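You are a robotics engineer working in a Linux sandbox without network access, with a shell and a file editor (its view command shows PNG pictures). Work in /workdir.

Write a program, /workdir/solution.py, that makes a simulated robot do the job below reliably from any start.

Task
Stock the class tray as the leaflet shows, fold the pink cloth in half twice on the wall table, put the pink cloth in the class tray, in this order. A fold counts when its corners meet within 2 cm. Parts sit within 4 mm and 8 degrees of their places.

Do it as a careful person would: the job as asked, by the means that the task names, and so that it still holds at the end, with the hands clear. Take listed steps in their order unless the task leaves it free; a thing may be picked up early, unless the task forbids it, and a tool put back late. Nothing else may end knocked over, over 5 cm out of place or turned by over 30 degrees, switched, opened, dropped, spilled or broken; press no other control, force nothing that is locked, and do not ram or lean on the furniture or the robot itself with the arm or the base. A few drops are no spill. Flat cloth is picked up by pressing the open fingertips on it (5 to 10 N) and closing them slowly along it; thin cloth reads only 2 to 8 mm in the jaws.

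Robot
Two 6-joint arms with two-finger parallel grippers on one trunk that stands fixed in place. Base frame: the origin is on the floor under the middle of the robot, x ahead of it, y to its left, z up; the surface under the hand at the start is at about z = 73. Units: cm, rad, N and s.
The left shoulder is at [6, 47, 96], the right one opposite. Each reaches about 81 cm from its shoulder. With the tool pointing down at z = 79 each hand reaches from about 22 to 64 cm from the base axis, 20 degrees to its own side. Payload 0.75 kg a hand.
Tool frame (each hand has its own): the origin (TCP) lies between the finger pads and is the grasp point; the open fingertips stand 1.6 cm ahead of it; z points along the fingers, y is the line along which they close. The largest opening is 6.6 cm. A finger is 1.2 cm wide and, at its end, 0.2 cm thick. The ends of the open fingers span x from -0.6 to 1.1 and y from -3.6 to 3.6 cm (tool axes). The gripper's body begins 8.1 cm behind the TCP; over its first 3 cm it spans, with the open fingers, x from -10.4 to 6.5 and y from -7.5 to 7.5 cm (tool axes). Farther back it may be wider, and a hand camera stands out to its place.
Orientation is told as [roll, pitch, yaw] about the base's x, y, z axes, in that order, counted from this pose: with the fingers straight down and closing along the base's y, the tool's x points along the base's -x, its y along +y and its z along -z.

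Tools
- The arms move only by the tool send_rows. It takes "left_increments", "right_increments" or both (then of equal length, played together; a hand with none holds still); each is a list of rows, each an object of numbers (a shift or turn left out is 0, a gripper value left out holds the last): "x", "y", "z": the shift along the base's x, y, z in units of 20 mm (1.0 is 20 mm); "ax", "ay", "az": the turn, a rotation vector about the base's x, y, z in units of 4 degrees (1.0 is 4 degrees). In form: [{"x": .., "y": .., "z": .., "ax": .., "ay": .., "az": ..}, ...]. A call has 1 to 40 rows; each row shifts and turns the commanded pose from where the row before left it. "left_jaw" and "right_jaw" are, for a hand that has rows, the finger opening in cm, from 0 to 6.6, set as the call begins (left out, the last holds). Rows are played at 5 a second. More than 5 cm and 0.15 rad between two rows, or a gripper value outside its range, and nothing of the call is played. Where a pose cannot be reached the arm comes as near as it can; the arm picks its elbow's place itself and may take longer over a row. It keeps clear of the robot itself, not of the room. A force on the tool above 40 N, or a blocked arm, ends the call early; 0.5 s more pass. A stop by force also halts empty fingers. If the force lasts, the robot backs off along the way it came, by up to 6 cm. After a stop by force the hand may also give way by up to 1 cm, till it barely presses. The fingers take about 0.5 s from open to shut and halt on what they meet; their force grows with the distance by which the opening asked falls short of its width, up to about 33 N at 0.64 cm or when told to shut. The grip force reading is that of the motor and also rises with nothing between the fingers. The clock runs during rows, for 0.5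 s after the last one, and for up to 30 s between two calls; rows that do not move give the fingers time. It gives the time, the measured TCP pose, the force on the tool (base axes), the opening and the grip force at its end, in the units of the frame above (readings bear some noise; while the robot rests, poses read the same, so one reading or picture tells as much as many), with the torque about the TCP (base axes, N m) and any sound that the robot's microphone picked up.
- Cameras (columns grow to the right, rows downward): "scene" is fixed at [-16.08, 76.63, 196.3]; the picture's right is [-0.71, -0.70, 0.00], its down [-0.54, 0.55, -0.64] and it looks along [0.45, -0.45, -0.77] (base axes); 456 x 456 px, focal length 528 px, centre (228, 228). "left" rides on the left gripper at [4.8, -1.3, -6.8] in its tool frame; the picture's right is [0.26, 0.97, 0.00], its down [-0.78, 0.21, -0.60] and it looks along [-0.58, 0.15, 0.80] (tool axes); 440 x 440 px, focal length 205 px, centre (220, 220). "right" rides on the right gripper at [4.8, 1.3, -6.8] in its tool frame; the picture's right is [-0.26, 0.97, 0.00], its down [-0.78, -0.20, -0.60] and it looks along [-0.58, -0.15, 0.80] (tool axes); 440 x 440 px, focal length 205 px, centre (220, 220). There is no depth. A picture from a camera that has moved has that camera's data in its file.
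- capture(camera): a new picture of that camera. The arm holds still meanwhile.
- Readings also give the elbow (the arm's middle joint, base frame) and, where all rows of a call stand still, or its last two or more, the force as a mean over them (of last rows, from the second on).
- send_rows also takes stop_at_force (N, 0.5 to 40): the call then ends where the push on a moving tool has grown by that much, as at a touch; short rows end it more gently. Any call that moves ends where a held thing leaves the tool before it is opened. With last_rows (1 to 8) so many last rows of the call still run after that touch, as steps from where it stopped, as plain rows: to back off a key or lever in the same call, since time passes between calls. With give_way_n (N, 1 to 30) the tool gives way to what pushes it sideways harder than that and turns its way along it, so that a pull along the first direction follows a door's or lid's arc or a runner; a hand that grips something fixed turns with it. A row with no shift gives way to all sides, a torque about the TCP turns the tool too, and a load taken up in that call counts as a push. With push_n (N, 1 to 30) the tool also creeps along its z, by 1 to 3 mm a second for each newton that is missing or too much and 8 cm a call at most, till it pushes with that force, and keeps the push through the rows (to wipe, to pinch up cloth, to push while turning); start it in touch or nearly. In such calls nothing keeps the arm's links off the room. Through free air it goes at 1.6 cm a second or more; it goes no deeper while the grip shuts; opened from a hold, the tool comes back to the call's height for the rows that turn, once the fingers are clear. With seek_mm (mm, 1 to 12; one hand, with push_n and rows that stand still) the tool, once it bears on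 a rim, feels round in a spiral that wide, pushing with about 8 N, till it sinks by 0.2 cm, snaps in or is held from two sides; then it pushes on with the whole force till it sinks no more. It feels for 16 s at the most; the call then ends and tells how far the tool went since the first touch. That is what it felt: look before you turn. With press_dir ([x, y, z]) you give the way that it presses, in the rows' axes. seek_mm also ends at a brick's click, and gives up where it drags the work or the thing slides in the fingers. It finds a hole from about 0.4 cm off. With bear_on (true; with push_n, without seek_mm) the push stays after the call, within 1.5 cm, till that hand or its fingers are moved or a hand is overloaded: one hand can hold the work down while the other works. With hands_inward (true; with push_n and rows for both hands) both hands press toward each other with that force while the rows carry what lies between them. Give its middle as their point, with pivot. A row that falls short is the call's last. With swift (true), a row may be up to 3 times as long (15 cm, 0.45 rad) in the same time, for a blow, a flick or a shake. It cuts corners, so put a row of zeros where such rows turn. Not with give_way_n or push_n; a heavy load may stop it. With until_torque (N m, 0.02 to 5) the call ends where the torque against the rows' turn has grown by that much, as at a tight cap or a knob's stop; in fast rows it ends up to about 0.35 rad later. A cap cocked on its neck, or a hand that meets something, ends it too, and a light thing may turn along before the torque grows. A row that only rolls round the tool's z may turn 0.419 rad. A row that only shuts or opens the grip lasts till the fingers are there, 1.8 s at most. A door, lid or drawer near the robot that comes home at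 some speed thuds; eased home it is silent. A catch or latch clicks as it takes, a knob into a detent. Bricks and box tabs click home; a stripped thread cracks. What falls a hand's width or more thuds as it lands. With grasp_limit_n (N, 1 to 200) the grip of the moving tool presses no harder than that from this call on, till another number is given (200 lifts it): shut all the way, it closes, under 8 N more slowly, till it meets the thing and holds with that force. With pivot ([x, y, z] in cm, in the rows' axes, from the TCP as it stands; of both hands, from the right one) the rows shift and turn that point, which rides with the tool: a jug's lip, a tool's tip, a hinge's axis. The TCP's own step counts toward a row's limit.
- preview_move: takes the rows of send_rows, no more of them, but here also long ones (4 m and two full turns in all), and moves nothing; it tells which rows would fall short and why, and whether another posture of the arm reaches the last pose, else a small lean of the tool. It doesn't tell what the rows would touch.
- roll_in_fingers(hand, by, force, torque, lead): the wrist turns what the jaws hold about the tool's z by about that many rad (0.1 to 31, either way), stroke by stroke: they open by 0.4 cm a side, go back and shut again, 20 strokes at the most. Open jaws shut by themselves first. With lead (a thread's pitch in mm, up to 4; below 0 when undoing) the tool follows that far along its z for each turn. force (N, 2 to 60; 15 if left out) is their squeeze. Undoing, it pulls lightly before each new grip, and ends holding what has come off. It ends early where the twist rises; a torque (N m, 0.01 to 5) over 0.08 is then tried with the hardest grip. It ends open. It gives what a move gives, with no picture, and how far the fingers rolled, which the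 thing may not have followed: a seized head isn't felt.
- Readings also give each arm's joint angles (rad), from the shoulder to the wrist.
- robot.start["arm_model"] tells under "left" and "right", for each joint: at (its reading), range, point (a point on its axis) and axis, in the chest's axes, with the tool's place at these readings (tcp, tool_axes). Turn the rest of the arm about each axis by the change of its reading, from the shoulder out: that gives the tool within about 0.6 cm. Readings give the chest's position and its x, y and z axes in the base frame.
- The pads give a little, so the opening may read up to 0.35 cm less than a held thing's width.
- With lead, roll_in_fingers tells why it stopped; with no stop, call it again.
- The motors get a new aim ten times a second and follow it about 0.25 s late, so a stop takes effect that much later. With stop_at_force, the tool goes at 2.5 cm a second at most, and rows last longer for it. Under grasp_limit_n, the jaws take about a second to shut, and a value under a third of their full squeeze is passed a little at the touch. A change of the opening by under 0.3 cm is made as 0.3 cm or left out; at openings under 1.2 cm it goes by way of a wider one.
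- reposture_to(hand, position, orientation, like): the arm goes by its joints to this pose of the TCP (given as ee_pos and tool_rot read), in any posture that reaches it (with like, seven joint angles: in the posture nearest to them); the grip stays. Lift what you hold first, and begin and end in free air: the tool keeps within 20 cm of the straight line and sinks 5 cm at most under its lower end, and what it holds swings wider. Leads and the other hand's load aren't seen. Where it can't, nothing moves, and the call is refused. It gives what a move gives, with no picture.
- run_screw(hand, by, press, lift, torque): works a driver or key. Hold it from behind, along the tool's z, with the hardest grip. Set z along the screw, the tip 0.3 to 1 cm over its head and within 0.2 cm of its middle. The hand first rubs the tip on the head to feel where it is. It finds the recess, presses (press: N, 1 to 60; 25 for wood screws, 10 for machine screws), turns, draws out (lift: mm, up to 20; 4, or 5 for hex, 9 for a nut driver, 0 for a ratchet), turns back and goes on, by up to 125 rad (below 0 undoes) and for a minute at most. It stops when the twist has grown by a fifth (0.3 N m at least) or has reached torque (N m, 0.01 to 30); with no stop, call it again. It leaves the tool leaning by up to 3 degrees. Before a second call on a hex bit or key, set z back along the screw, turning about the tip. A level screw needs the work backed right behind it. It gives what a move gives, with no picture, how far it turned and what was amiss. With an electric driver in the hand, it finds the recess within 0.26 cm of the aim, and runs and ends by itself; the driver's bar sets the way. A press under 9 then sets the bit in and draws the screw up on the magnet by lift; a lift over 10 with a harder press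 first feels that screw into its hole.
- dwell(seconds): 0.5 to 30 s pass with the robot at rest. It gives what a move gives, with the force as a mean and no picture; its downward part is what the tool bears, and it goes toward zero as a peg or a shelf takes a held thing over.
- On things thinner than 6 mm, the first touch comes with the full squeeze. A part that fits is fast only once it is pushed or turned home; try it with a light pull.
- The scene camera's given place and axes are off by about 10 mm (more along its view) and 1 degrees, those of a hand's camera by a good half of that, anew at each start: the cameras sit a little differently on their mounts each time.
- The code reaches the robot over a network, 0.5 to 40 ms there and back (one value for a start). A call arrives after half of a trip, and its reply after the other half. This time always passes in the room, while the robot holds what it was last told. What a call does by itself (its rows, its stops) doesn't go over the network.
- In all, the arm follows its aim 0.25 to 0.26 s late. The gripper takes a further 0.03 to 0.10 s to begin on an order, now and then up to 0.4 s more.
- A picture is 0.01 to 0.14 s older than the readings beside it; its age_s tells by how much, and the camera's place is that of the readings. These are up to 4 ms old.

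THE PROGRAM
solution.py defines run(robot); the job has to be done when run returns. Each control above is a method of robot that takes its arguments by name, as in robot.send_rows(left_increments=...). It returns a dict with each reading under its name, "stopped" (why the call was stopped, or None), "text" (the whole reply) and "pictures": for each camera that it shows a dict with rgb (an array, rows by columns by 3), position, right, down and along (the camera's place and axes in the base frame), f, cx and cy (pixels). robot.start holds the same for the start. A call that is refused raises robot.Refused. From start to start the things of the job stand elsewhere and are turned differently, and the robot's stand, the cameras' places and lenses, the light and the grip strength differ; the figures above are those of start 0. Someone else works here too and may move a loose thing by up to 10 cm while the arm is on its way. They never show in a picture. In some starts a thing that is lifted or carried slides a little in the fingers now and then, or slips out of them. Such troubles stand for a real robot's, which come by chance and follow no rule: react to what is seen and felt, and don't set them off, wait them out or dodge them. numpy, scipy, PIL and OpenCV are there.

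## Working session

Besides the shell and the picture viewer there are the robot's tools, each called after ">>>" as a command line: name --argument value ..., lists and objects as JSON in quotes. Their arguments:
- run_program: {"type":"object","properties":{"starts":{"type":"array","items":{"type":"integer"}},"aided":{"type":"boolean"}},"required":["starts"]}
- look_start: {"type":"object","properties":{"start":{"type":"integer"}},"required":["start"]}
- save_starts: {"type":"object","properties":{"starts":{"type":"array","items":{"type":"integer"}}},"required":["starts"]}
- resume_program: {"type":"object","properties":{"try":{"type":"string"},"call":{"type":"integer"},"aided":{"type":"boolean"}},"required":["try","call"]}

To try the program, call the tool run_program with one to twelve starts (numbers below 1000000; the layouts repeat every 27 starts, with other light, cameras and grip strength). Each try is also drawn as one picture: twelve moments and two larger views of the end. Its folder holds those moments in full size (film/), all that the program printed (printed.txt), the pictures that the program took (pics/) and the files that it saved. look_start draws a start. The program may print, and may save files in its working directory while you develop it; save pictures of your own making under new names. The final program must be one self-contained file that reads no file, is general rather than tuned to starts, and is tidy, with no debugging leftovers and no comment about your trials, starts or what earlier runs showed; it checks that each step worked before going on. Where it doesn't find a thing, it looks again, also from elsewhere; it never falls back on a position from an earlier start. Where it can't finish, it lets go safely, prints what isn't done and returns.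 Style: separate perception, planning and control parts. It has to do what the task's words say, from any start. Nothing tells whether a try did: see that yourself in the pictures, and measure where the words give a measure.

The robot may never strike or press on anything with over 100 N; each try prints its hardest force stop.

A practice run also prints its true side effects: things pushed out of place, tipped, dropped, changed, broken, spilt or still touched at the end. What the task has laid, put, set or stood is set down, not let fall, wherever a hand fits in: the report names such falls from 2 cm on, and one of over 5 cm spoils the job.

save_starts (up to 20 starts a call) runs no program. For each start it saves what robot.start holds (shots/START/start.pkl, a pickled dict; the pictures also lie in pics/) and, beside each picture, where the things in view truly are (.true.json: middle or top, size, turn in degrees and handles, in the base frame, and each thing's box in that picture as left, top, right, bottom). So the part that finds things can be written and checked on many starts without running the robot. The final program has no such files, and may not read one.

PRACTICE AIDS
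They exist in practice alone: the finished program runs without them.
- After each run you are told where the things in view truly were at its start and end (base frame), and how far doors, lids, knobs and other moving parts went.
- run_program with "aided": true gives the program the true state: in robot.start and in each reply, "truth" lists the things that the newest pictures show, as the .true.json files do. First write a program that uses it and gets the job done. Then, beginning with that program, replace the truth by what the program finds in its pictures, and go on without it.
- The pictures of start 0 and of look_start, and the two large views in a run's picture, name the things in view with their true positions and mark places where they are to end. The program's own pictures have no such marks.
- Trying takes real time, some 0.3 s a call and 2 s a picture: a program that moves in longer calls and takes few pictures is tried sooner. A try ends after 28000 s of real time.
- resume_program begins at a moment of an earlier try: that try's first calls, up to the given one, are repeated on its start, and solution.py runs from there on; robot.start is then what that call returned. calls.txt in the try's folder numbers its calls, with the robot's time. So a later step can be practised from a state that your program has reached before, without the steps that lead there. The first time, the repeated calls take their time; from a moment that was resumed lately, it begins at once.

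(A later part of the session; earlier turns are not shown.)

```bash
cd /workdir && cat src/m_arm.py src/p_job.py
```

```text
# ======================================================================================
# Control
# ======================================================================================

TOOL_DOWN = np.diag([-1.0, 1.0, -1.0])
ROW_SHIFT, ROW_TURN = 2.0, radians(4.0)
WAIST, SHOULDER, ELBOW, WRIST = 0, 1, 2, 4


class Lag:
    """How far each soft joint trails its command, learnt while the arm works."""

    FRICTION = np.radians([0.15, 0.6, 0.3, 0.25, 0.3, 0.3])
    PER_TORQUE = np.radians([0.0, 0.06, 0.04, 0.0, 0.0, 0.0])
    SAG = np.radians([0.0, -0.13, -0.12, 0.0, 0.0, 0.0])

    def __init__(self, kinematics):
        self.kinematics = kinematics
        prior = np.stack([np.zeros(6), self.SAG, self.FRICTION, self.PER_TORQUE], 1)
        self.normal = np.tile(np.diag([0.1, 10.0, 0.5, 30.0]), (6, 1, 1))
        self.moment = np.einsum("jab,jb->ja", self.normal, prior)
        self.weights = prior
        self.recent = np.zeros((2, 6))

    def features(self, q, way):
        load = np.r_[0, self.kinematics.weight_torques(q), 0, 0, 0]
        return np.stack([np.ones(6), load, way, way * abs(load)], 1)

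    def expected(self, q, way):
        return (self.features(q, way) * self.weights).sum(1) + (self.recent * [1 - way, 1 + way]).sum(0) / 2

    def learn(self, q, way, lag, moved):
        x = self.features(q, way) * moved[:, None]
        self.normal += x[:, :, None] * x[:, None, :]
        self.moment += x * lag[:, None]
        self.weights = np.linalg.solve(self.normal, self.moment[..., None])[..., 0]
        self.recent *= ~moved
        self.correct(way * moved, lag - self.expected(q, way))

    def correct(self, way, miss):
        """Allow for what the joints have just fallen short by, until they next turn far."""
        self.recent += 0.55 * np.clip(miss, -0.01, 0.01) * [way < 0, way > 0]


class Arm:
    """Moves one hand to true poses, allowing for joint friction and joint offsets."""

    def __init__(self, robot, side):
        self.robot, self.side = robot, side
        self.kinematics = Kinematics(side)
        self.camera = HandCamera(self.kinematics)
        self.lag = Lag(self.kinematics)
        self.offsets = np.zeros(6)
        self.way, self.turned_at = np.zeros(6), np.zeros(6)
        self.take(robot.start)
        self.aim = self.q.copy()
        self.aim_known = False
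        self.load = self.other = None

    def take(self, reply):
        turn = Rotation.from_euler("xyz", reply[self.side + "_tool_rot"]).as_matrix()
        self.read = Pose(reply[self.side + "_ee_pos"], turn @ TOOL_DOWN)
        self.q = self.kinematics.inverse(self.read, np.delete(reply[self.side + "_joint angles"], 2))
        self.width = reply[self.side + "_width"]
        self.force = np.array(reply[self.side + "_contact_force"])
        self.reply = reply

    @property
    def pose(self):
        return self.kinematics.forward(self.q + self.offsets)

    def angles(self, pose, near=None):
        """The joint readings at which the tool truly has this pose."""
        return self.kinematics.inverse(pose, (self.q if near is None else near) + self.offsets) - self.offsets

    def jump(self, pose):
        """Go to a pose through free air by the joints; the command is exactly known afterwards."""
        q = self.kinematics.inverse(pose) - self.offsets
        self.way = np.sign(q - self.q)
        aim = q + self.lag.expected(q, self.way)
        goal = self.kinematics.forward(aim)
        orientation = Rotation.from_matrix(goal.R @ TOOL_DOWN).as_euler("xyz")
        self.take(self.robot.reposture_to(hand=self.side, position=goal.p.tolist(), orientation=orientation.tolist(),
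                                          like=np.insert(aim, 2, 0.0).tolist()))
        self.aim, self.aim_known = aim, True

    def renew_aim(self):
        """In free air, set a command that was only reckoned."""
        if not self.aim_known and self.q[WRIST] > 0.2:
            with suppress(self.robot.Refused):
                self.jump(self.pose)

    def trace(self, poses, step):
        """Joint angles along straight lines through the poses, easing out at the end."""
        here, q, angles = self.pose, self.q, []
        for pose in poses:
            shift, turn = here.gap(pose)
            count = max(1, ceil(shift / step), ceil(turn / (0.035 * step)))
            for share in np.arange(1, count + 1) / count:
                q = self.angles(here.toward(pose, share), q)
                angles.append(q)
            here = pose
        before = angles[-2] if len(angles) > 1 else self.q
        if abs(q - before).max() > 0.02:
            angles.insert(-1, 0.25 * before + 0.75 * q)
        return angles

    def aims(self, angles, least=radians(0.1)):
        """Commands that lead each joint by its friction in the way that it turns."""
        aims, last, self.turned_at = [], self.q, self.q
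        for q in angles:
            turning = abs(q - last) > least
            way = np.where(turning, np.sign(q - last), self.way)
            self.turned_at = np.where(way != self.way, last, self.turned_at)
            self.way, last = way, np.where(turning, q, last)
            aims.append(q + self.lag.expected(q, self.way))
        return aims

    def rows(self, aims):
        rows, here = [], self.kinematics.forward(self.aim)
        for aim in aims:
            pose = self.kinematics.forward(aim)
            shift, turn = here.gap(pose)
            count = max(1, ceil(shift / 4.8), ceil(turn / 0.145))
            values = np.r_[(pose.p - here.p) / ROW_SHIFT, rot_vector(pose.R @ here.R.T) / ROW_TURN] / count
            rows += [dict(zip(("x", "y", "z", "ax", "ay", "az"), values.tolist()))] * count
            here = pose
        self.aim = aims[-1]
        return rows

    def guess_aim(self, friction=1.0):
        """Reckon the command from the readings after a call has changed it by itself."""
        self.aim = self.q + friction * self.lag.expected(self.q, self.way)
        self.aim_known = False

    def review(self):
        """Learn from the joints that have just slid: their lag if the command is known, else the command."""
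        slid = (self.q - self.turned_at) * self.way
        if abs(self.aim - self.q - self.lag.expected(self.q, self.way)).max() > radians(3.0):
            say('  LOST AIM', self.side, np.degrees(self.aim - self.q), self.q)  #D
            self.guess_aim()
        elif self.aim_known:
            self.lag.learn(self.q, self.way, self.aim - self.q, slid > radians(1.0))
        else:
            self.aim = np.where(slid > radians(0.6), self.q + self.lag.expected(self.q, self.way), self.aim)

    def move(self, *poses, step=3.0, **options):
        return follow({self: self.trace(poses, step)}, **options)

    def can_follow(self, poses):
        """Whether the robot would play this path to its end."""
        rows = copy(self).rows(self.trace(poses, 2.5))
        return "fall short" not in self.robot.preview_move(**{self.side + "_increments": rows[:40]})["text"]

    def turns_to(self, point, target, joints):
        return self.kinematics.nudge(self.q + self.offsets, point, target, joints)

    def turn(self, *turns, free=True):
        """Turn some joints a little from where they are; the others rest in the middle of their friction."""
        angles, self.way = [self.q + turn for turn in turns], np.zeros(6)
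        if play({self: self.rows(self.aims(angles, radians(0.025)))}) and free:
            self.lag.correct(self.way, angles[-1] - self.q)

    def nudge(self, point, target):
        """Correct the place of a point of the tool without the shoulder, which sticks the most."""
        self.turn(self.turns_to(point, target, [WAIST, ELBOW, WRIST]))

    def jaws(self, width, rows=2, **options):
        """Work the fingers while no joint leans on its friction, so that the hand keeps still."""
        self.way = np.zeros(6)
        play({self: self.rows([self.q + self.lag.expected(self.q, self.way)] * rows)}, width, **options)

    def picture(self):
        return self.robot.capture(camera=self.side)["pictures"][self.side]

    def look(self):
        return self.camera.view(self.picture(), self.q, self.offsets, self.width)


def play(rows, jaw=None, **options):
    """Send each arm its rows; false if the robot stopped, which sets both arms' commands to where they are."""
    first_arm, count = next(iter(rows)), max(map(len, rows.values()))
    for first in range(0, count, 40):
        call = {arm.side + "_increments": (own + [{}] * (count - len(own)))[first:first + 40] for arm, own in rows.items()}
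        call.update({arm.side + "_jaw": float(jaw) for arm in rows if jaw is not None})
        reply = first_arm.robot.send_rows(**call, **options)
        for arm in (first_arm, first_arm.other):
            arm.take(reply)
            if reply["stopped"]:
                arm.guess_aim(0.0)
        if reply["stopped"]:
            return False
    return True


def follow(angles, **options):
    """Lead each arm through its list of joint angles."""
    done = play({arm: arm.rows(arm.aims(own)) for arm, own in angles.items()}, **options)
    for arm in angles if done else ():
        arm.review()
    return done


def move_together(arms, paths, **options):
    """Move both hands along paths with equally many close poses."""
    angles = {arm: [arm.q] for arm in arms}
    for arm, path in zip(arms, paths):
        for pose in path:
            angles[arm].append(arm.angles(pose, angles[arm][-1]))
    return follow({arm: own[1:] for arm, own in angles.items()}, **options)


def glide(arms, goals, step=1.5, **options):
    """Move both hands straight to their goals."""
    gaps = np.array([arm.pose.gap(goal) for arm, goal in zip(arms, goals)])
    count = max(2, ceil((gaps / (step, 0.08)).max()))
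    shares = np.arange(1, count + 1) / count
    return move_together(arms, [[arm.pose.toward(goal, share) for share in shares] for arm, goal in zip(arms, goals)], **options)


def press(rows, force, **options):
    """Play rows while the fingertips press on the table; the soft arms would skid outward under a push straight down."""
    play(rows, push_n=force, press_dir=[-0.37, 0, -0.93], **options)
    for arm in rows:
        arm.guess_aim(0.0)


def level_fingertips(arms, force):
    """Tilt the pressing hands in small steps until both fingertips of each bear alike."""
    ways = dict.fromkeys(arms, 0)
    for _ in range(8):
        rows = {}
        for arm in arms:
            closing = arm.pose.R[:, 1]
            tilt = degrees(closing[2]) + 0.1
            way = -np.sign(tilt) * (abs(tilt) > 0.13)
            step = way * radians(0.75 * abs(tilt) + (0.08 if way == ways[arm] else 0.25))
            turn = unit(np.cross(closing, UP)) * step / ROW_TURN
            rows[arm], ways[arm] = [{"ax": turn[0], "ay": turn[1]}, {}], way or ways[arm]
        say('  tilt', [round(degrees(a.pose.R[2, 1]), 2) for a in arms])  #D
        if not any(own[0]["ax"] or own[0]["ay"] for own in rows.values()):
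            return
        press(rows, force)


# ======================================================================================
# The job: getting to know the room
# ======================================================================================

# Looks for the left hand: x, y, z, then turn from the radial direction, lean and roll in degrees.
CLOTH_LOOKS = [(32, 14, 100, 0, 0, 20), (36, 4, 102, 0, 10, 55), (42, -2, 100, 0, 25, 20), (45, 0, 96, 35, 25, -35),
               (40, 8, 90, -30, 10, 70), (38, 12, 90, 0, -10, -20), (28, 20, 88, 0, 25, 0)]
PART_LOOKS = [(35, 30, 95, 15, -15, 0), (35, 48, 95, -17, -15, 0), (44, 54, 94, -25, -20, 0), (44, 39, 94, -3, -20, 0),
              (44, 24, 94, 16, -20, 0), (54, 24, 94, 10, -5, 0), (54, 39, 94, -5, -5, 0), (54, 54, 94, -23, -5, 0),
              (60, 50, 92, -18, 10, 0), (60, 34, 92, -2, 10, 0)]
TRAY_LOOKS = [(36, 32, 100, 0, 0, 15), (48, 32, 98, 0, -10, 25)]
LOOK_CHANGES = [(0, 0, 0, 0, 0, 0), (-2, 4, 3, 0, -5, -20), (-1, -2, 2, 0, 5, 20)]
PARKING = (36, 42, 98, 0, 0, 0)


def look_pose(arm, x, y, z, turn, lean, roll):
    """A pose given for the left hand; the right one takes its mirror image."""
    side = -arm.kinematics.sign
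    place = np.array([x, side * y, z])
    azimuth = bearing(place - arm.kinematics.shoulder) + side * radians(turn)
    return Pose(place, tool_axes(azimuth, radians(lean), side * radians(roll)))


class Station:
    """The two arms and what they know of the room."""

    def __init__(self, robot):
        self.robot = robot
        self.left, self.right = self.arms = Arm(robot, "left"), Arm(robot, "right")
        self.left.other, self.right.other = self.right, self.left
        self.room = None

    def travel(self, arm, goal, load=None, jaw=None):
        """Go through free air to above the goal, once the other hand is out of the way."""
        other = arm.other
        if norm(other.pose.p - goal.p) < 33 and other.pose.p[1] * other.kinematics.sign > -25:
            self.park(other)
        self.go(arm, goal, load, jaw)

    def go(self, arm, goal, load=None, jaw=None):
        if jaw is not None and raised(arm.pose).p[2] > arm.pose.p[2] + 0.5:
            arm.move(raised(arm.pose))
        if arm.q[WRIST] < 0.08:
            self.unfold_wrist(arm)
        route = plan_route(arm.kinematics, self.room, arm.pose, goal, load) if self.room else [goal]
        if not arm.move(*route, step=3.5 if load else 4.5, jaw=jaw):
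            raise Trouble(f"the {arm.side} hand was stopped on its way")
        if norm(arm.pose.p - route[-1].p) > 2.0:
            say('  SHORT', arm.side, arm.pose.p - route[-1].p, arm.q)  #D
            arm.move(route[-1])
        arm.renew_aim()

    @staticmethod
    def unfold_wrist(arm):
        """Bend the wrist back to its usual side, high above the table."""
        q = arm.kinematics.inverse(arm.pose.shifted(8 * UP))
        arm.move(arm.pose.shifted(8 * UP))
        say('  UNFOLD', arm.side, arm.q)  #D
        arm.jump(arm.kinematics.forward(np.r_[q[:3], 0.0, 0.6, 0.0]))

    def park(self, arm):
        self.travel(arm, look_pose(arm, *PARKING))

    def release(self, arm, opening):
        arm.jaws(opening, 3)
        arm.load = None
        arm.move(raised(arm.pose), step=2.0)

    def let_go(self):
        """Empty both hands and lift them clear; a part that is still held is first lowered onto what is below it."""
        for arm in self.arms:
            if arm.load and arm.width > 1.0:
                drop = distances(self.room.floors(), arm.load.moved(arm.pose).hull()).min()
                arm.move(arm.pose.shifted(-max(drop - 0.3, 0) * UP), step=1.0, stop_at_force=20)
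            if arm.width < 6.0 or raised(arm.pose).p[2] > arm.pose.p[2] + 0.5:
                self.release(arm, min(arm.width + 2.0, 6.6))

    def looks(self, arm, places, load=None):
        views = []
        for place in places:
            self.travel(arm, look_pose(arm, *place), load, None if load else 6.6)
            view = arm.look()
            views.append(view.without([load.moved(view.tool)]) if load else view)
        return views

    def calibrate(self):
        """Find the hand cameras' mounts and the arms' joint offsets from the sight of the open cloth; gives both hands' views."""
        shots, trouble = {arm: [] for arm in self.arms}, None
        for change in LOOK_CHANGES:
            for arm in self.arms:
                for place in CLOTH_LOOKS:
                    self.travel(arm, look_pose(arm, *np.add(place, change)), jaw=6.6)
                    shots[arm].append((arm.picture(), arm.read, arm.q))
                self.park(arm)
            try:
                offsets, views = find_all_offsets([arm.camera for arm in self.arms], shots.values(), [arm.width for arm in self.arms])
            except Trouble as cause:
                trouble = cause
                continue
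            self.left.offsets, self.right.offsets = offsets
            return views
        raise trouble

    def get_to_know_room(self):
        for arm in self.arms:
            arm.jump(look_pose(arm, *PARKING))
        left_views, right_views = self.calibrate()
        cloth_views, part_views = left_views + right_views, self.looks(self.left, PART_LOOKS) + left_views
        low, high = find_table(part_views + right_views, find_cloth(cloth_views))
        self.room = Room(low, high, find_board(part_views, low, high), find_leaflet(cloth_views + part_views[:7], low, high))
        self.look_for_tray()
        self.note_cloth(cloth_views)
        self.search(leaflet_parts(), part_views, low + [0, 55, 0], high)

    def note_cloth(self, views):
        """Note where the open cloth lies; false if its four edges are not seen."""
        corners = find_cloth(views)
        say('  cloth', corners[:, :2].ravel(), tcloth())  #D
        if np.isnan(corners).any():
            return False
        self.room.cloth, self.room.spots = corners, flat_spots(views, corners)
        return True

    def look_for_cloth(self):
        views = []
        for places in (CLOTH_LOOKS[:2], CLOTH_LOOKS[2:5]):
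            for arm in self.arms[::-1]:
                views += self.looks(arm, places)
            if self.note_cloth(views):
                return
        raise Trouble("the cloth is not lying open on the table")

    def search(self, parts, views, low, high):
        low, high = np.maximum(low, self.room.low) - 1, np.minimum(high, self.room.high) + 1
        floors = (TABLE_Z, TABLE_Z + BOARD_TOP)
        maps = {kind: likely_places(views, kind, low, high, floors) for kind in {part.kind for part in parts}}
        for part in parts:
            found = find_part(part, maps[part.kind], views)
            if found:
                self.room.parts[part.colour] = found

    def look_for(self, part, near):
        """Search round the place where a part was last, then all over the table."""
        room = self.room
        points = [room.low + [x, y, 0] for y in (85, 60, 40, 15) for x in (12, 34)]
        if near is not None:
            points = [near] + sorted(points, key=lambda point: norm(point - near))
        for point in points:
            arm, views = min(self.arms, key=lambda arm: norm(arm.kinematics.shoulder - point)), []
            for pose in looks_round(arm.kinematics, room, point):
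                self.travel(arm, pose, jaw=6.6)
                views.append(arm.look())
                dbg(arm, 'search', None)  #D
            if views:
                self.search([part], views, point - 17, point + 17)
            say('  searched', part, point, room.parts.get(part.colour) and room.parts[part.colour].centre)  #D
            if part.colour in room.parts:
                return
        raise Trouble(f"the {part} is nowhere to be seen")

    def look_for_tray(self, load=None):
        views = self.looks(self.right, TRAY_LOOKS, load)
        tray = find_tray(views, self.room.stocked, self.room.low, self.room.high)
        if tray is None:
            raise Trouble("the tray is nowhere to be seen")
        self.room.tray = tray
```

```bash
cd /workdir && cat src/h_plan.py src/q_stock.py
```

```text
# ======================================================================================
# Planning: grasps, places and routes
# ======================================================================================

TRAVEL_Z = TABLE_Z + 8.7
GRIP_HEIGHT = {SPOOL: -0.1, TUBE: 2.2, POT: 0.8}
MOUTHS = {SPOOL: Tray.PEG_TOP, TUBE: 2.76, POT: 1.83}
BEST_PITCH = {SPOOL: radians(20), TUBE: radians(35), POT: radians(30)}


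def grid(xs, ys, zs):
    return np.stack(np.meshgrid(xs, ys, zs), -1).reshape(-1, 3)


@lru_cache
def hand_points(opening):
    """Points on the gripper, in its frame."""
    fingers = [grid(np.linspace(-0.5 - 0.3 * back, 1.05 + 0.17 * back, 4),
                    np.outer([-1, 1], opening / 2 + np.array([0, 0.3 + 0.41 * back])).ravel(), [1.6 - back])
               for back in (0, 0.5, 1, 1.5, 2, 2.6, 3.3, 4, 5, 6, 7, 8.3)]
    return np.vstack([*fingers,
                      grid([-2.6, 0, 2.6], np.linspace(-7.5, 7.5, 11), [-8.1, -11.1]),
                      grid([-10.4, -8, -5.5], [-2.5, 0, 2.5], [-8.1, -10.5, -13]),
                      grid([3.5, 5, 6.5], [-3, -1, 1, 3], [-6.5, -8.1, -10.5]),
                      grid([-4, 4], [-4, 0, 4], [-14, -17, -20, -23])])


class Room:
    """All that is known of the table and of what stands on it."""

    def __init__(self, low, high, board, leaflet):
        self.low, self.high, self.board, self.leaflet = low, high, board, leaflet
        self.tray = self.cloth = self.spots = None
        self.parts, self.stocked = {}, []

    def seated(self, part):
        return replace(part, centre=self.tray.pose(part.place + part.kind.half * UP), axis=self.tray.pose.R[:, 2])

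    def is_seated(self, part):
        miss = self.tray.pose.local(part.foot) - part.place
        return norm(miss[:2]) < 0.45 and abs(miss[2]) < 0.55 and part.axis[2] > 0.985

    def things(self, skip=None):
        loose = [part for part in self.parts.values() if skip is None or part.colour != skip.colour]
        return loose + [self.seated(part) for part in self.stocked]

    def floors(self):
        table = Box(Pose([0, 0, 0]), self.low - 5 * UP, self.high)
        return [table] + [thing.solids()[0] for thing in (self.board, self.tray) if thing]

    def fixtures(self):
        """The wall, the robot's own deck and the leaflet."""
        origin = Pose([0, 0, 0])
        solids = [Box(origin, (self.high[0] - 0.3, -99, 0), (120, 99, 200)), Box(origin, (-30, -40, 0), (17, 40, 83))]
        return solids + ([self.leaflet] if self.leaflet else [])

    def obstacles(self, skip=None):
        solids = self.fixtures() + [solid for thing in (self.board, self.tray) if thing for solid in thing.solids()[1:]]
        return solids + [solid for part in self.things(skip) for solid in part.solids()]


def distances(solids, points):
    low, high = points.min(0), points.max(0)
    near = [s for s in solids if norm(s.centre - np.clip(s.centre, low, high)) < s.size + 3]
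    return np.min([s.distance(points) for s in near] + [np.full(len(points), 9.0)], 0)


def clearance(pose, opening, obstacles, floors=()):
    """The room round the hand, less an allowance that grows with the distance from the fingertips."""
    local = hand_points(opening)
    points, allowance = pose(local), 0.06 * (1.6 - local[:, 2])
    room = (distances(obstacles, points) - allowance).min()
    return -1.0 if floors and (distances(floors, points) - allowance).min() < 0 else room


def posture_cost(kinematics, pose):
    """How awkward a pose and the lift from it are for the arm; infinite if out of reach."""
    if pose.R[2, 2] > -0.55 or abs(pose.R[2, 1]) > 0.36:
        return np.inf
    lifted = pose.shifted(9 * UP)
    span = max(kinematics.wrist_range(pose), kinematics.wrist_range(lifted))
    if span > 59.7:
        return np.inf
    q = kinematics.inverse(pose)
    spare, bend = np.minimum(q - kinematics.LOW, kinematics.HIGH - q), min(q[4], kinematics.inverse(lifted)[4])
    if spare.min() < 0.04 or bend < 0.1:
        return np.inf
    return (0.1 * max(span - 54, 0) ** 2 + 8 * np.maximum(0.3 - spare, 0).max() + 6 * max(0.35 - bend, 0)
            + 0.5 * q[3] ** 2 + 0.1 * q[5] ** 2 + 8 * pose.R[2, 1] ** 2)


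def crowding_cost(room):
    return np.inf if room < -0.15 else 6 * max(1.2 - room, 0) ** 3


def axis_frame(axis):
    first, second = across(axis)
    return np.c_[first, second, axis]


def spins(part):
    """Frames with z along the part's axis; for a lying part, only those whose x is about vertical."""
    if part.upright:
        return [axis_frame(part.axis) @ rot_z(a) for a in np.radians(np.arange(0, 360, 10))]
    side = unit(np.cross(UP, part.axis))
    level = np.c_[np.cross(side, part.axis), side, part.axis]
    return [level @ rot_z(a) for a in np.radians([-20, -10, 0, 10, 20, 160, 170, 180, 190, 200])]


Move = namedtuple("Move", "cost pose opening", defaults=(np.inf, None, 0.0))


def best_move(moves):
    return min(moves, key=lambda move: move.cost, default=Move())


def plan_grasp(kinematics, room, part, pitch):
    """The best way to take a part with the fingers at this angle to its axis."""
    obstacles, floors, kind, moves = room.obstacles(part), room.floors(), part.kind, []
    height = GRIP_HEIGHT[kind] if abs(pitch) < 1.0 else 0.0
    for frame in spins(part):
        axes = frame @ tool_axes(0, pitch)
        pose = Pose(part.centre + height * part.axis - axes @ PAD, axes)
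        cost = posture_cost(kinematics, pose)
        if cost == np.inf:
            continue
        for spare in (2.1, 1.2):
            opening = min(2 * kind.radius + spare, 6.6)
            tips = np.vstack([pose(hand_points(width)[:16]) for width in (opening, 2 * kind.radius)])
            rise = max((0.75 if part.upright else 0.2) - distances(floors, tips).min(), 0)
            lifted = pose.shifted(rise * unit(UP - axes[2, 1] * axes[:, 1]))
            bite = (lifted(hand_points(0)[:16]) - part.centre)[:, 2].min() - (0.4 if part.upright else -0.2) * min(kind.half, 1)
            if bite < 0 or (part.upright and kind is not SPOOL):
                gap = clearance(lifted, opening, obstacles, floors)
                moves.append(Move(cost + crowding_cost(gap) + 0.8 * (2.1 - spare) + 0.5 * rise, lifted, opening))
    return best_move(moves)


def holding_poses(held, goal):
    """Tool poses that bring a held part (given in the tool's frame) to the goal."""
    frame = axis_frame(held.axis)
    if not goal.upright:
        side = unit(np.cross(held.axis, np.cross([0, 1, 0], held.axis)))
        frame = np.c_[np.cross(side, held.axis), side, held.axis]
    return [Pose(goal.centre - spin @ frame.T @ held.centre, spin @ frame.T) for spin in spins(goal)]


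def plan_release(kinematics, room, held, goals, heights=(0.0,), present=None):
    """The best pose for letting go at one of the goals (cost, part); the part may be let go a little high."""
    obstacles, moves = room.obstacles(held), []
    floors = [Box(floor.pose.shifted(-0.25 * UP), -floor.half, floor.half) for floor in room.floors()]
    for goal_cost, goal in goals:
        for pose in holding_poses(held, goal):
            cost = goal_cost + posture_cost(kinematics, pose)
            if present and norm(present.p - pose.p) < 12:
                cost += min(10 * present.gap(pose)[1], 2.0)
            for height, spare in product(heights, (2.1, 0.8)) if cost < np.inf else ():
                opening, raised = min(2 * held.kind.radius + spare, 6.6), pose.shifted(height * UP)
                gap = clearance(raised, opening, obstacles, floors)
                fall_cost = 2 * height + 40 * (height > 2)
                moves.append(Move(cost + crowding_cost(gap) + fall_cost + 0.3 * (2.1 - spare), raised, opening))
    return best_move(moves)


def mouth_of(part):
    """Where the part's foot enters its cup or meets its peg, in the tray's frame."""
    return np.r_[part.place[:2], MOUTHS[part.kind]]


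def release_heights(part):
    return (0.0, 0.6, 1.2, 1.7, 2.4) if part.kind is SPOOL else (0.0,)


def plan_carry(kinematics, room, part, goals, heights=(0.0,)):
    """The grasp that suits both where the part is and where it is to go."""
    moves = []
    for pitch in np.radians(np.arange(-20, 51, 5) if part.upright else np.arange(40, 141, 10)):
        grasp = plan_grasp(kinematics, room, part, pitch)
        cost = grasp.cost + 3 * (pitch - BEST_PITCH[part.kind]) ** 2 * part.upright
        if cost < best_move(moves).cost:
            release = plan_release(kinematics, room, part.moved(grasp.pose.inverse()), goals, heights)
            moves.append(grasp._replace(cost=cost + release.cost))
    return best_move(moves)


def relay_spot(room, shoulders, part):
    """A smooth, free spot on the cloth that both hands reach."""
    points, creases = room.spots
    span = np.max([norm((points - shoulder)[:, :2], axis=1) for shoulder in shoulders], 0)
    room_round = distances(room.obstacles(part), points + UP)
    return points[np.argmin(span + 500 * creases + 3 * np.maximum(7 - room_round, 0))]


def bare_spot(room):
    """Where both hands reach the bare strip between the table's front edge and the cloth, and its width there."""
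    near_edge, ys = room.cloth[[0, 3]], np.arange(-8.0, 5.0)
    widths = np.minimum(np.interp(ys, near_edge[:, 1], near_edge[:, 0]) - room.low[0], 9.0)
    best = np.argmax(np.minimum(widths, 7.0) - 0.03 * abs(ys + 2))
    return np.array([room.low[0] + widths[best] / 2 + 0.1, ys[best], TABLE_Z]), widths[best]


def relay_goals(part, spot):
    """Standing on the spot, or else lying there, best with the cap toward the robot."""
    goals = [(0.0, replace(part, centre=spot + part.kind.half * UP, axis=UP))]
    if not part.upright:
        goals += [(10 + 2 * turn ** 2, replace(part, centre=spot + part.kind.radius * UP, axis=heading(pi + turn)))
                  for turn in np.radians(np.arange(-180, 180, 20))]
    return goals


def looks_round(kinematics, room, point):
    """Poses from which the hand's camera sees the surroundings of a point from several sides."""
    away, poses = (point - kinematics.shoulder) * [1, 1, 0], []
    for short, aside in ((5, -8), (5, 8), (15, 5), (15, -5)):
        azimuth = bearing(away) + aside / norm(away)
        for span in np.clip(norm(away) - short, 28, 60) - np.arange(0, 20, 3):
            lean = radians(np.interp(span, (50, 60), (-12, 15)))
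            pose = Pose(kinematics.shoulder + span * heading(azimuth) - 4 * UP, tool_axes(azimuth, lean))
            if kinematics.reaches(pose) and clearance(pose, 6.6, room.obstacles()) > 1.5:
                poses.append(pose)
                break
    return poses


def raised(pose, load=None):
    """The pose, lifted until the hand and its load are above all that stands on the table."""
    points = hand_points(6.6) if load is None else np.vstack([hand_points(6.6), load.hull()])
    return pose.shifted(max(TRAVEL_Z - pose(points)[:, 2].min(), 0) * UP)


def plan_route(kinematics, room, start, goal, load=None):
    """Poses from above the start to above the goal, swung by the joints and drawn in where needed."""
    ends = [raised(start, load), raised(goal, load)]
    first, last = (kinematics.inverse(pose) for pose in ends)
    count = max(2, ceil(abs(last - first).max() / 0.15))
    obstacles, routes = room.obstacles(load), []
    for inward in (0, 5, 10, 16):
        route = []
        for share in np.arange(1, count) / count:
            pose = kinematics.forward(first + share * (last - first))
            pull = inward * min(1, 3 * share, 3 - 3 * share) * unit((kinematics.shoulder - pose.p) * [1, 1, 0])
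            route.append(raised(pose.shifted(pull), load))
        routes.append((min(min(clearance(pose, 6.6, obstacles) for pose in route), 1.0) - 0.01 * inward, route))
    return [ends[0], *max(routes, key=lambda route: route[0])[1], ends[1]]


# ======================================================================================
# The job: stocking the tray
# ======================================================================================

DIP_JOINTS = [WAIST, SHOULDER, WRIST]
SEARCH_PATTERN = [(0, 0), (0, 0), (-0.15, 0), (0.15, 0), (0, 0.15), (0, -0.15), (0, 0), (-0.25, 0), (0.25, 0)]


class Stocker:
    """Brings the parts to the tray; the left hand sets each down for the right one in the middle of the table."""

    def __init__(self, station):
        self.station, self.room = station, station.room
        self.left, self.right = station.arms
        self.last_seen = None

    def stock(self, part):
        self.last_seen, troubles = None, []
        for _ in range(14):
            if part.colour not in self.room.parts:
                self.station.look_for(part, self.last_seen)
            try:
                if self.advance(self.room.parts[part.colour]):
                    return
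            except Trouble as trouble:
                say('TROUBLE', G['r'].n, part, trouble)  #D
                troubles.append(str(trouble))
                self.room.parts.pop(part.colour, None)
                self.station.let_go()
                if len(troubles) > 5:
                    break
        raise Trouble(troubles[-1] if troubles else f"the {part} could not be stood up")

    def advance(self, part):
        """Take the part one step nearer to its place; true once it sits there."""
        room, self.last_seen = self.room, part.centre
        if room.is_seated(part):
            room.stocked.append(room.parts.pop(part.colour))
            return True
        if part.upright:
            grasp = plan_carry(self.right.kinematics, room, part, [(0, room.seated(part))], release_heights(part))
            if grasp.pose:
                held = self.pick(self.right, part, grasp)
                return held is not None and self.insert(held)
        goals = self.relay(part)
        arm, grasp = min(((arm, plan_carry(arm.kinematics, room, part, goals)) for arm in self.station.arms),
                         key=lambda choice: choice[1].cost)
        if grasp.pose is None:
            raise Trouble(f"no hand can get at the {part}")
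        held = self.pick(arm, part, grasp)
        if held:
            self.put_down(arm, goals)
        return False

    def relay(self, part):
        """Spools catch in cloth, so they go beside it; tubes and pots go on it, where they cannot roll."""
        if part.kind is SPOOL:
            return relay_goals(part, bare_spot(self.room)[0])
        return relay_goals(part, relay_spot(self.room, [arm.kinematics.shoulder for arm in self.station.arms], part))

    def sight(self, arm, part, radius):
        view = arm.look()
        seen = refit_part(part, view, radius)
        dbg(arm, 'sight', seen or part)  #D
        if seen is None:
            raise Trouble(f"the {part} is not where it was")
        return seen if seen.upright else with_cap_found(seen, [view])

    def pick(self, arm, part, grasp):
        """Take a part and lift it a little; gives it in the tool's frame, or None if the grasp needs new thought."""
        say('pick', arm.side, part, part.centre, part.axis, desc(grasp))  #D
        self.station.travel(arm, grasp.pose.shifted(-5 * grasp.pose.R[:, 2]), jaw=6.6)
        seen = self.sight(arm, part, 3.0)
        if norm(seen.centre - part.centre) > 1.2 or seen.axis @ part.axis < 0.95:
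            self.room.parts[part.colour] = seen
            return None
        pose = grasp.pose.shifted(seen.centre - part.centre)
        arm.move(raised(pose), pose.shifted(3.0 * UP), step=2.0, jaw=grasp.opening)
        seen = self.sight(arm, seen, 1.5)
        pose = grasp.pose.turned(np.cross(part.axis, seen.axis) * (not part.upright), part.centre).shifted(seen.centre - part.centre)
        arm.move(pose.shifted(0.15 * UP), step=1.2)
        for _ in range(2):
            if norm(arm.pose(PAD) - pose(PAD)) > 0.18:
                arm.nudge(PAD, pose(PAD))
        say('  at', arm.pose.p - pose.p)  #D
        arm.jaws(0.0, 6, grasp_limit_n=7)
        arm.jaws(0.0, grasp_limit_n=200)
        say('  width', arm.width, arm.reply[arm.side + '_gripper_force'], arm.pose.p - pose.p)  #D
        held = seen.moved(arm.pose.inverse())
        if not (self.holds(arm, part) and arm.move(arm.pose.shifted(2 * UP), step=1.0)):
            raise Trouble(f"the fingers did not get hold of the {part}")
        arm.load = replace(held, centre=held.centre * [1, 0, 1], axis=unit(held.axis * [1, 0, 1]))
        del self.room.parts[part.colour]
        return arm.load

    @staticmethod
    def holds(arm, part):
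        return abs(arm.width - 2 * part.kind.radius + 0.2) < 0.45

    def carry(self, arm, pose):
        try:
            self.station.travel(arm, pose, arm.load)
        finally:
            self.last_seen = arm.pose.p

    def feel(self, arm, screens=()):
        """Look at the held part, except where things may hide it; gives the view."""
        if not self.holds(arm, arm.load):
            raise Trouble(f"the {arm.load} slipped out of the fingers")
        view = arm.look()
        found = refit_held(arm.load, view.without(screens))
        dbg(arm, 'held', found.moved(view.tool), norm(found.centre - arm.load.centre), found.centre)  #D
        if found.fit > 0.35:
            arm.load = found
        return view

    def put_down(self, arm, goals):
        """Set the held part down without pressing on it."""
        for _ in range(3):
            release = plan_release(arm.kinematics, self.room, arm.load, goals)
            if release.pose is None:
                raise Trouble(f"the {arm.load} cannot be set down as it is held")
            goal = arm.load.moved(release.pose)
            self.carry(arm, release.pose)
            arm.move(release.pose.shifted(2.5 * UP), step=2.0)
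            self.feel(arm)
            pose = min(holding_poses(arm.load, goal), key=lambda pose: pose.gap(release.pose)[1])
            if pose.gap(release.pose)[1] < 0.15:
                break
        arm.move(pose.shifted(0.9 * UP), step=1.0)
        middle = arm.load.centre
        for _ in range(3):
            above = (arm.pose(middle) - goal.centre)[2]
            if above > 0.35:
                arm.nudge(middle, arm.pose(middle) - (above - 0.2) * UP)
        say('  down', arm.pose.p - pose.p, arm.force)  #D
        self.room.parts[goal.colour] = replace(goal, centre=arm.pose(middle) - (arm.pose(middle) - goal.centre) * UP)
        self.station.release(arm, release.opening)

    def refit_tray(self, view, stock, reaches):
        """False if the tray is not where it was."""
        tray = fit_tray(self.room.tray, stock, view.without(self.room.parts.values()), reaches)
        if tray.fit > 0.4:
            self.room.tray = tray
        dbgtray(self.right, tray)  #D
        return tray.fit > 0.4

    def survey(self, reaches=(10, 6, 4, 3, 2, 2), screens=()):
        """Look at the part in the right hand and at the tray behind it."""
        view = self.feel(self.right, screens)
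        return self.refit_tray(view.without([self.right.load.moved(view.tool)]), self.room.stocked, reaches)

    def insert(self, part):
        """Bring the held part into its place; true if it is seen to sit there."""
        arm, room = self.right, self.room
        for aside in SEARCH_PATTERN:
            release = self.hover(part)
            if release.pose is None:
                break
            if self.line_up(aside) and self.dip():
                self.lower(part.place[2] + max((release.pose(arm.load.foot) - room.seated(part).foot)[2], 0.25))
                self.station.release(arm, release.opening)
                return self.check_seat(part)
        self.put_down(arm, self.relay(part))
        return False

    def foot_miss(self):
        """Where the held part's foot is, from the middle of its mouth, in the tray's axes."""
        return self.room.tray.pose.local(self.right.pose(self.right.load.foot)) - mouth_of(self.right.load)

    def lean(self):
        return norm(np.cross(self.right.pose.R @ self.right.load.axis, self.room.tray.pose.R[:, 2]))

    def hover(self, part):
        """Hold the part upright just above its mouth, in a way that will let the fingers go; gives that release."""
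        arm, room, height = self.right, self.room, 0.9
        for _ in range(8):
            release = plan_release(arm.kinematics, room, arm.load, [(0, room.seated(part))], release_heights(part), arm.pose)
            miss = self.foot_miss()
            say('  hover', part, miss, 'lean', degrees(self.lean()), desc(release))  #D
            if release.pose is None:
                break
            turn = arm.pose.gap(release.pose)[1]
            if norm(miss[:2]) < 0.8 and 0.4 < miss[2] < 1.6 and self.lean() < 0.045 and turn < 0.2:
                return release
            if miss[2] < 0.4 and norm(miss[:2]) < 3:
                arm.move(arm.pose.shifted((1.4 - miss[2]) * UP), step=1.0)
            if norm(miss[:2]) > 3 or turn > 0.3:
                self.carry(arm, release.pose)
                if not self.survey((20, 14, 10, 8, 6, 4, 3, 2, 2)):
                    self.station.look_for_tray(arm.load)
            else:
                pose = release.pose.shifted(room.tray.pose(mouth_of(part) + height * UP) - release.pose(arm.load.foot))
                arm.move(pose.shifted(0.8 * UP), pose, step=1.5)
                self.survey()
                height += np.clip(0.9 - self.foot_miss()[2], -0.3, 0.7)
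        return Move()

    def line_up(self, aside):
        """Shift the part until a turn of the shoulder alone would lead its foot into the mouth."""
        arm = self.right
        for _ in range(4):
            for attempt in range(4):
                if self.foot_miss()[2] < 0.15 or self.lean() > 0.075:
                    return False
                turns = arm.turns_to(arm.load.foot, self.room.tray.pose(mouth_of(arm.load) + [*aside, 0]), DIP_JOINTS)
                turns[SHOULDER] = 0.0
                off = norm(arm.kinematics.forward(arm.q + arm.offsets + turns)(arm.load.foot) - arm.pose(arm.load.foot))
                say('    off', off)  #D
                if off < (0.06 if attempt else 0.1):
                    break
                arm.turn(turns)
            if attempt == 0:
                break
            self.survey()
        return True

    def dip(self):
        """Lower the lined-up part; true if its foot is seen to have entered the mouth."""
        arm, part, tray = self.right, self.right.load, self.room.tray.pose
        slant = arm.turns_to(part.foot, tray(mouth_of(part) - 0.4 * UP), DIP_JOINTS) * np.eye(6)[SHOULDER]
        onward = arm.turns_to(part.foot, arm.pose(part.foot) - 0.55 * UP, DIP_JOINTS)
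        arm.turn(slant / 3, slant * 2 / 3, slant, slant, slant + onward, free=False)
        say('  dipped', self.foot_miss(), arm.force)  #D
        if self.foot_miss()[2] > 0.15 or -0.6 < self.foot_miss()[2] < -0.2:
            arm.turn(onward, 1.5 * onward, free=False)
        cup = replace(part, centre=tray(mouth_of(part) + (0.2 - part.kind.half) * UP), axis=tray.R[:, 2])
        self.survey(screens=[] if part.kind is SPOOL else [cup])
        miss = self.foot_miss()
        say('  PECK', part.kind.name, miss, 'IN' if miss[2] < -0.4 and norm(miss[:2]) < 0.55 else 'blocked', arm.force)  #D
        return miss[2] < -0.4 and norm(miss[:2]) < 0.55

    def lower(self, level):
        """Slide the part down its hole or peg until its foot is at this level of the tray."""
        arm, tray = self.right, self.room.tray.pose
        now = arm.load.moved(arm.pose)
        start = arm.pose.turned(np.cross(now.axis, tray.R[:, 2]), now.foot).shifted(tray(np.r_[now.place[:2], level]) - now.foot)
        for _ in range(6):
            height = tray.local(arm.pose(arm.load.foot))[2]
            if height < level + 0.25:
                return
            arm.move(start.shifted(max(height - 2.0 - level, 0) * tray.R[:, 2]), step=0.7)
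            say('  lower', tray.local(arm.pose(arm.load.foot)) - [*arm.load.place[:2], level], arm.force)  #D
            if tray.local(arm.pose(arm.load.foot))[2] > height - 0.1:
                return

    def check_seat(self, part):
        room, view = self.room, self.right.look()
        G['part'] = room.seated(part); G['t'] = None  #D
        self.refit_tray(view.without([room.seated(part)]), room.stocked, (12, 8, 6, 4, 3, 2, 2))
        seen = fit_part(room.seated(part), [view], [8, 8, 8, 40, 40, 40], (4, 3, 2, 2))
        dbg(self.right, 'seated', seen, room.tray.pose.local(seen.foot) - part.place, part_quality(seen, [view]));dbgtray(self.right, room.tray)  #D
        if part_quality(seen, [view]) < 0.15 or not room.is_seated(seen):
            raise Trouble(f"the {part} did not go home")
        room.stocked.append(part)
        return True
```

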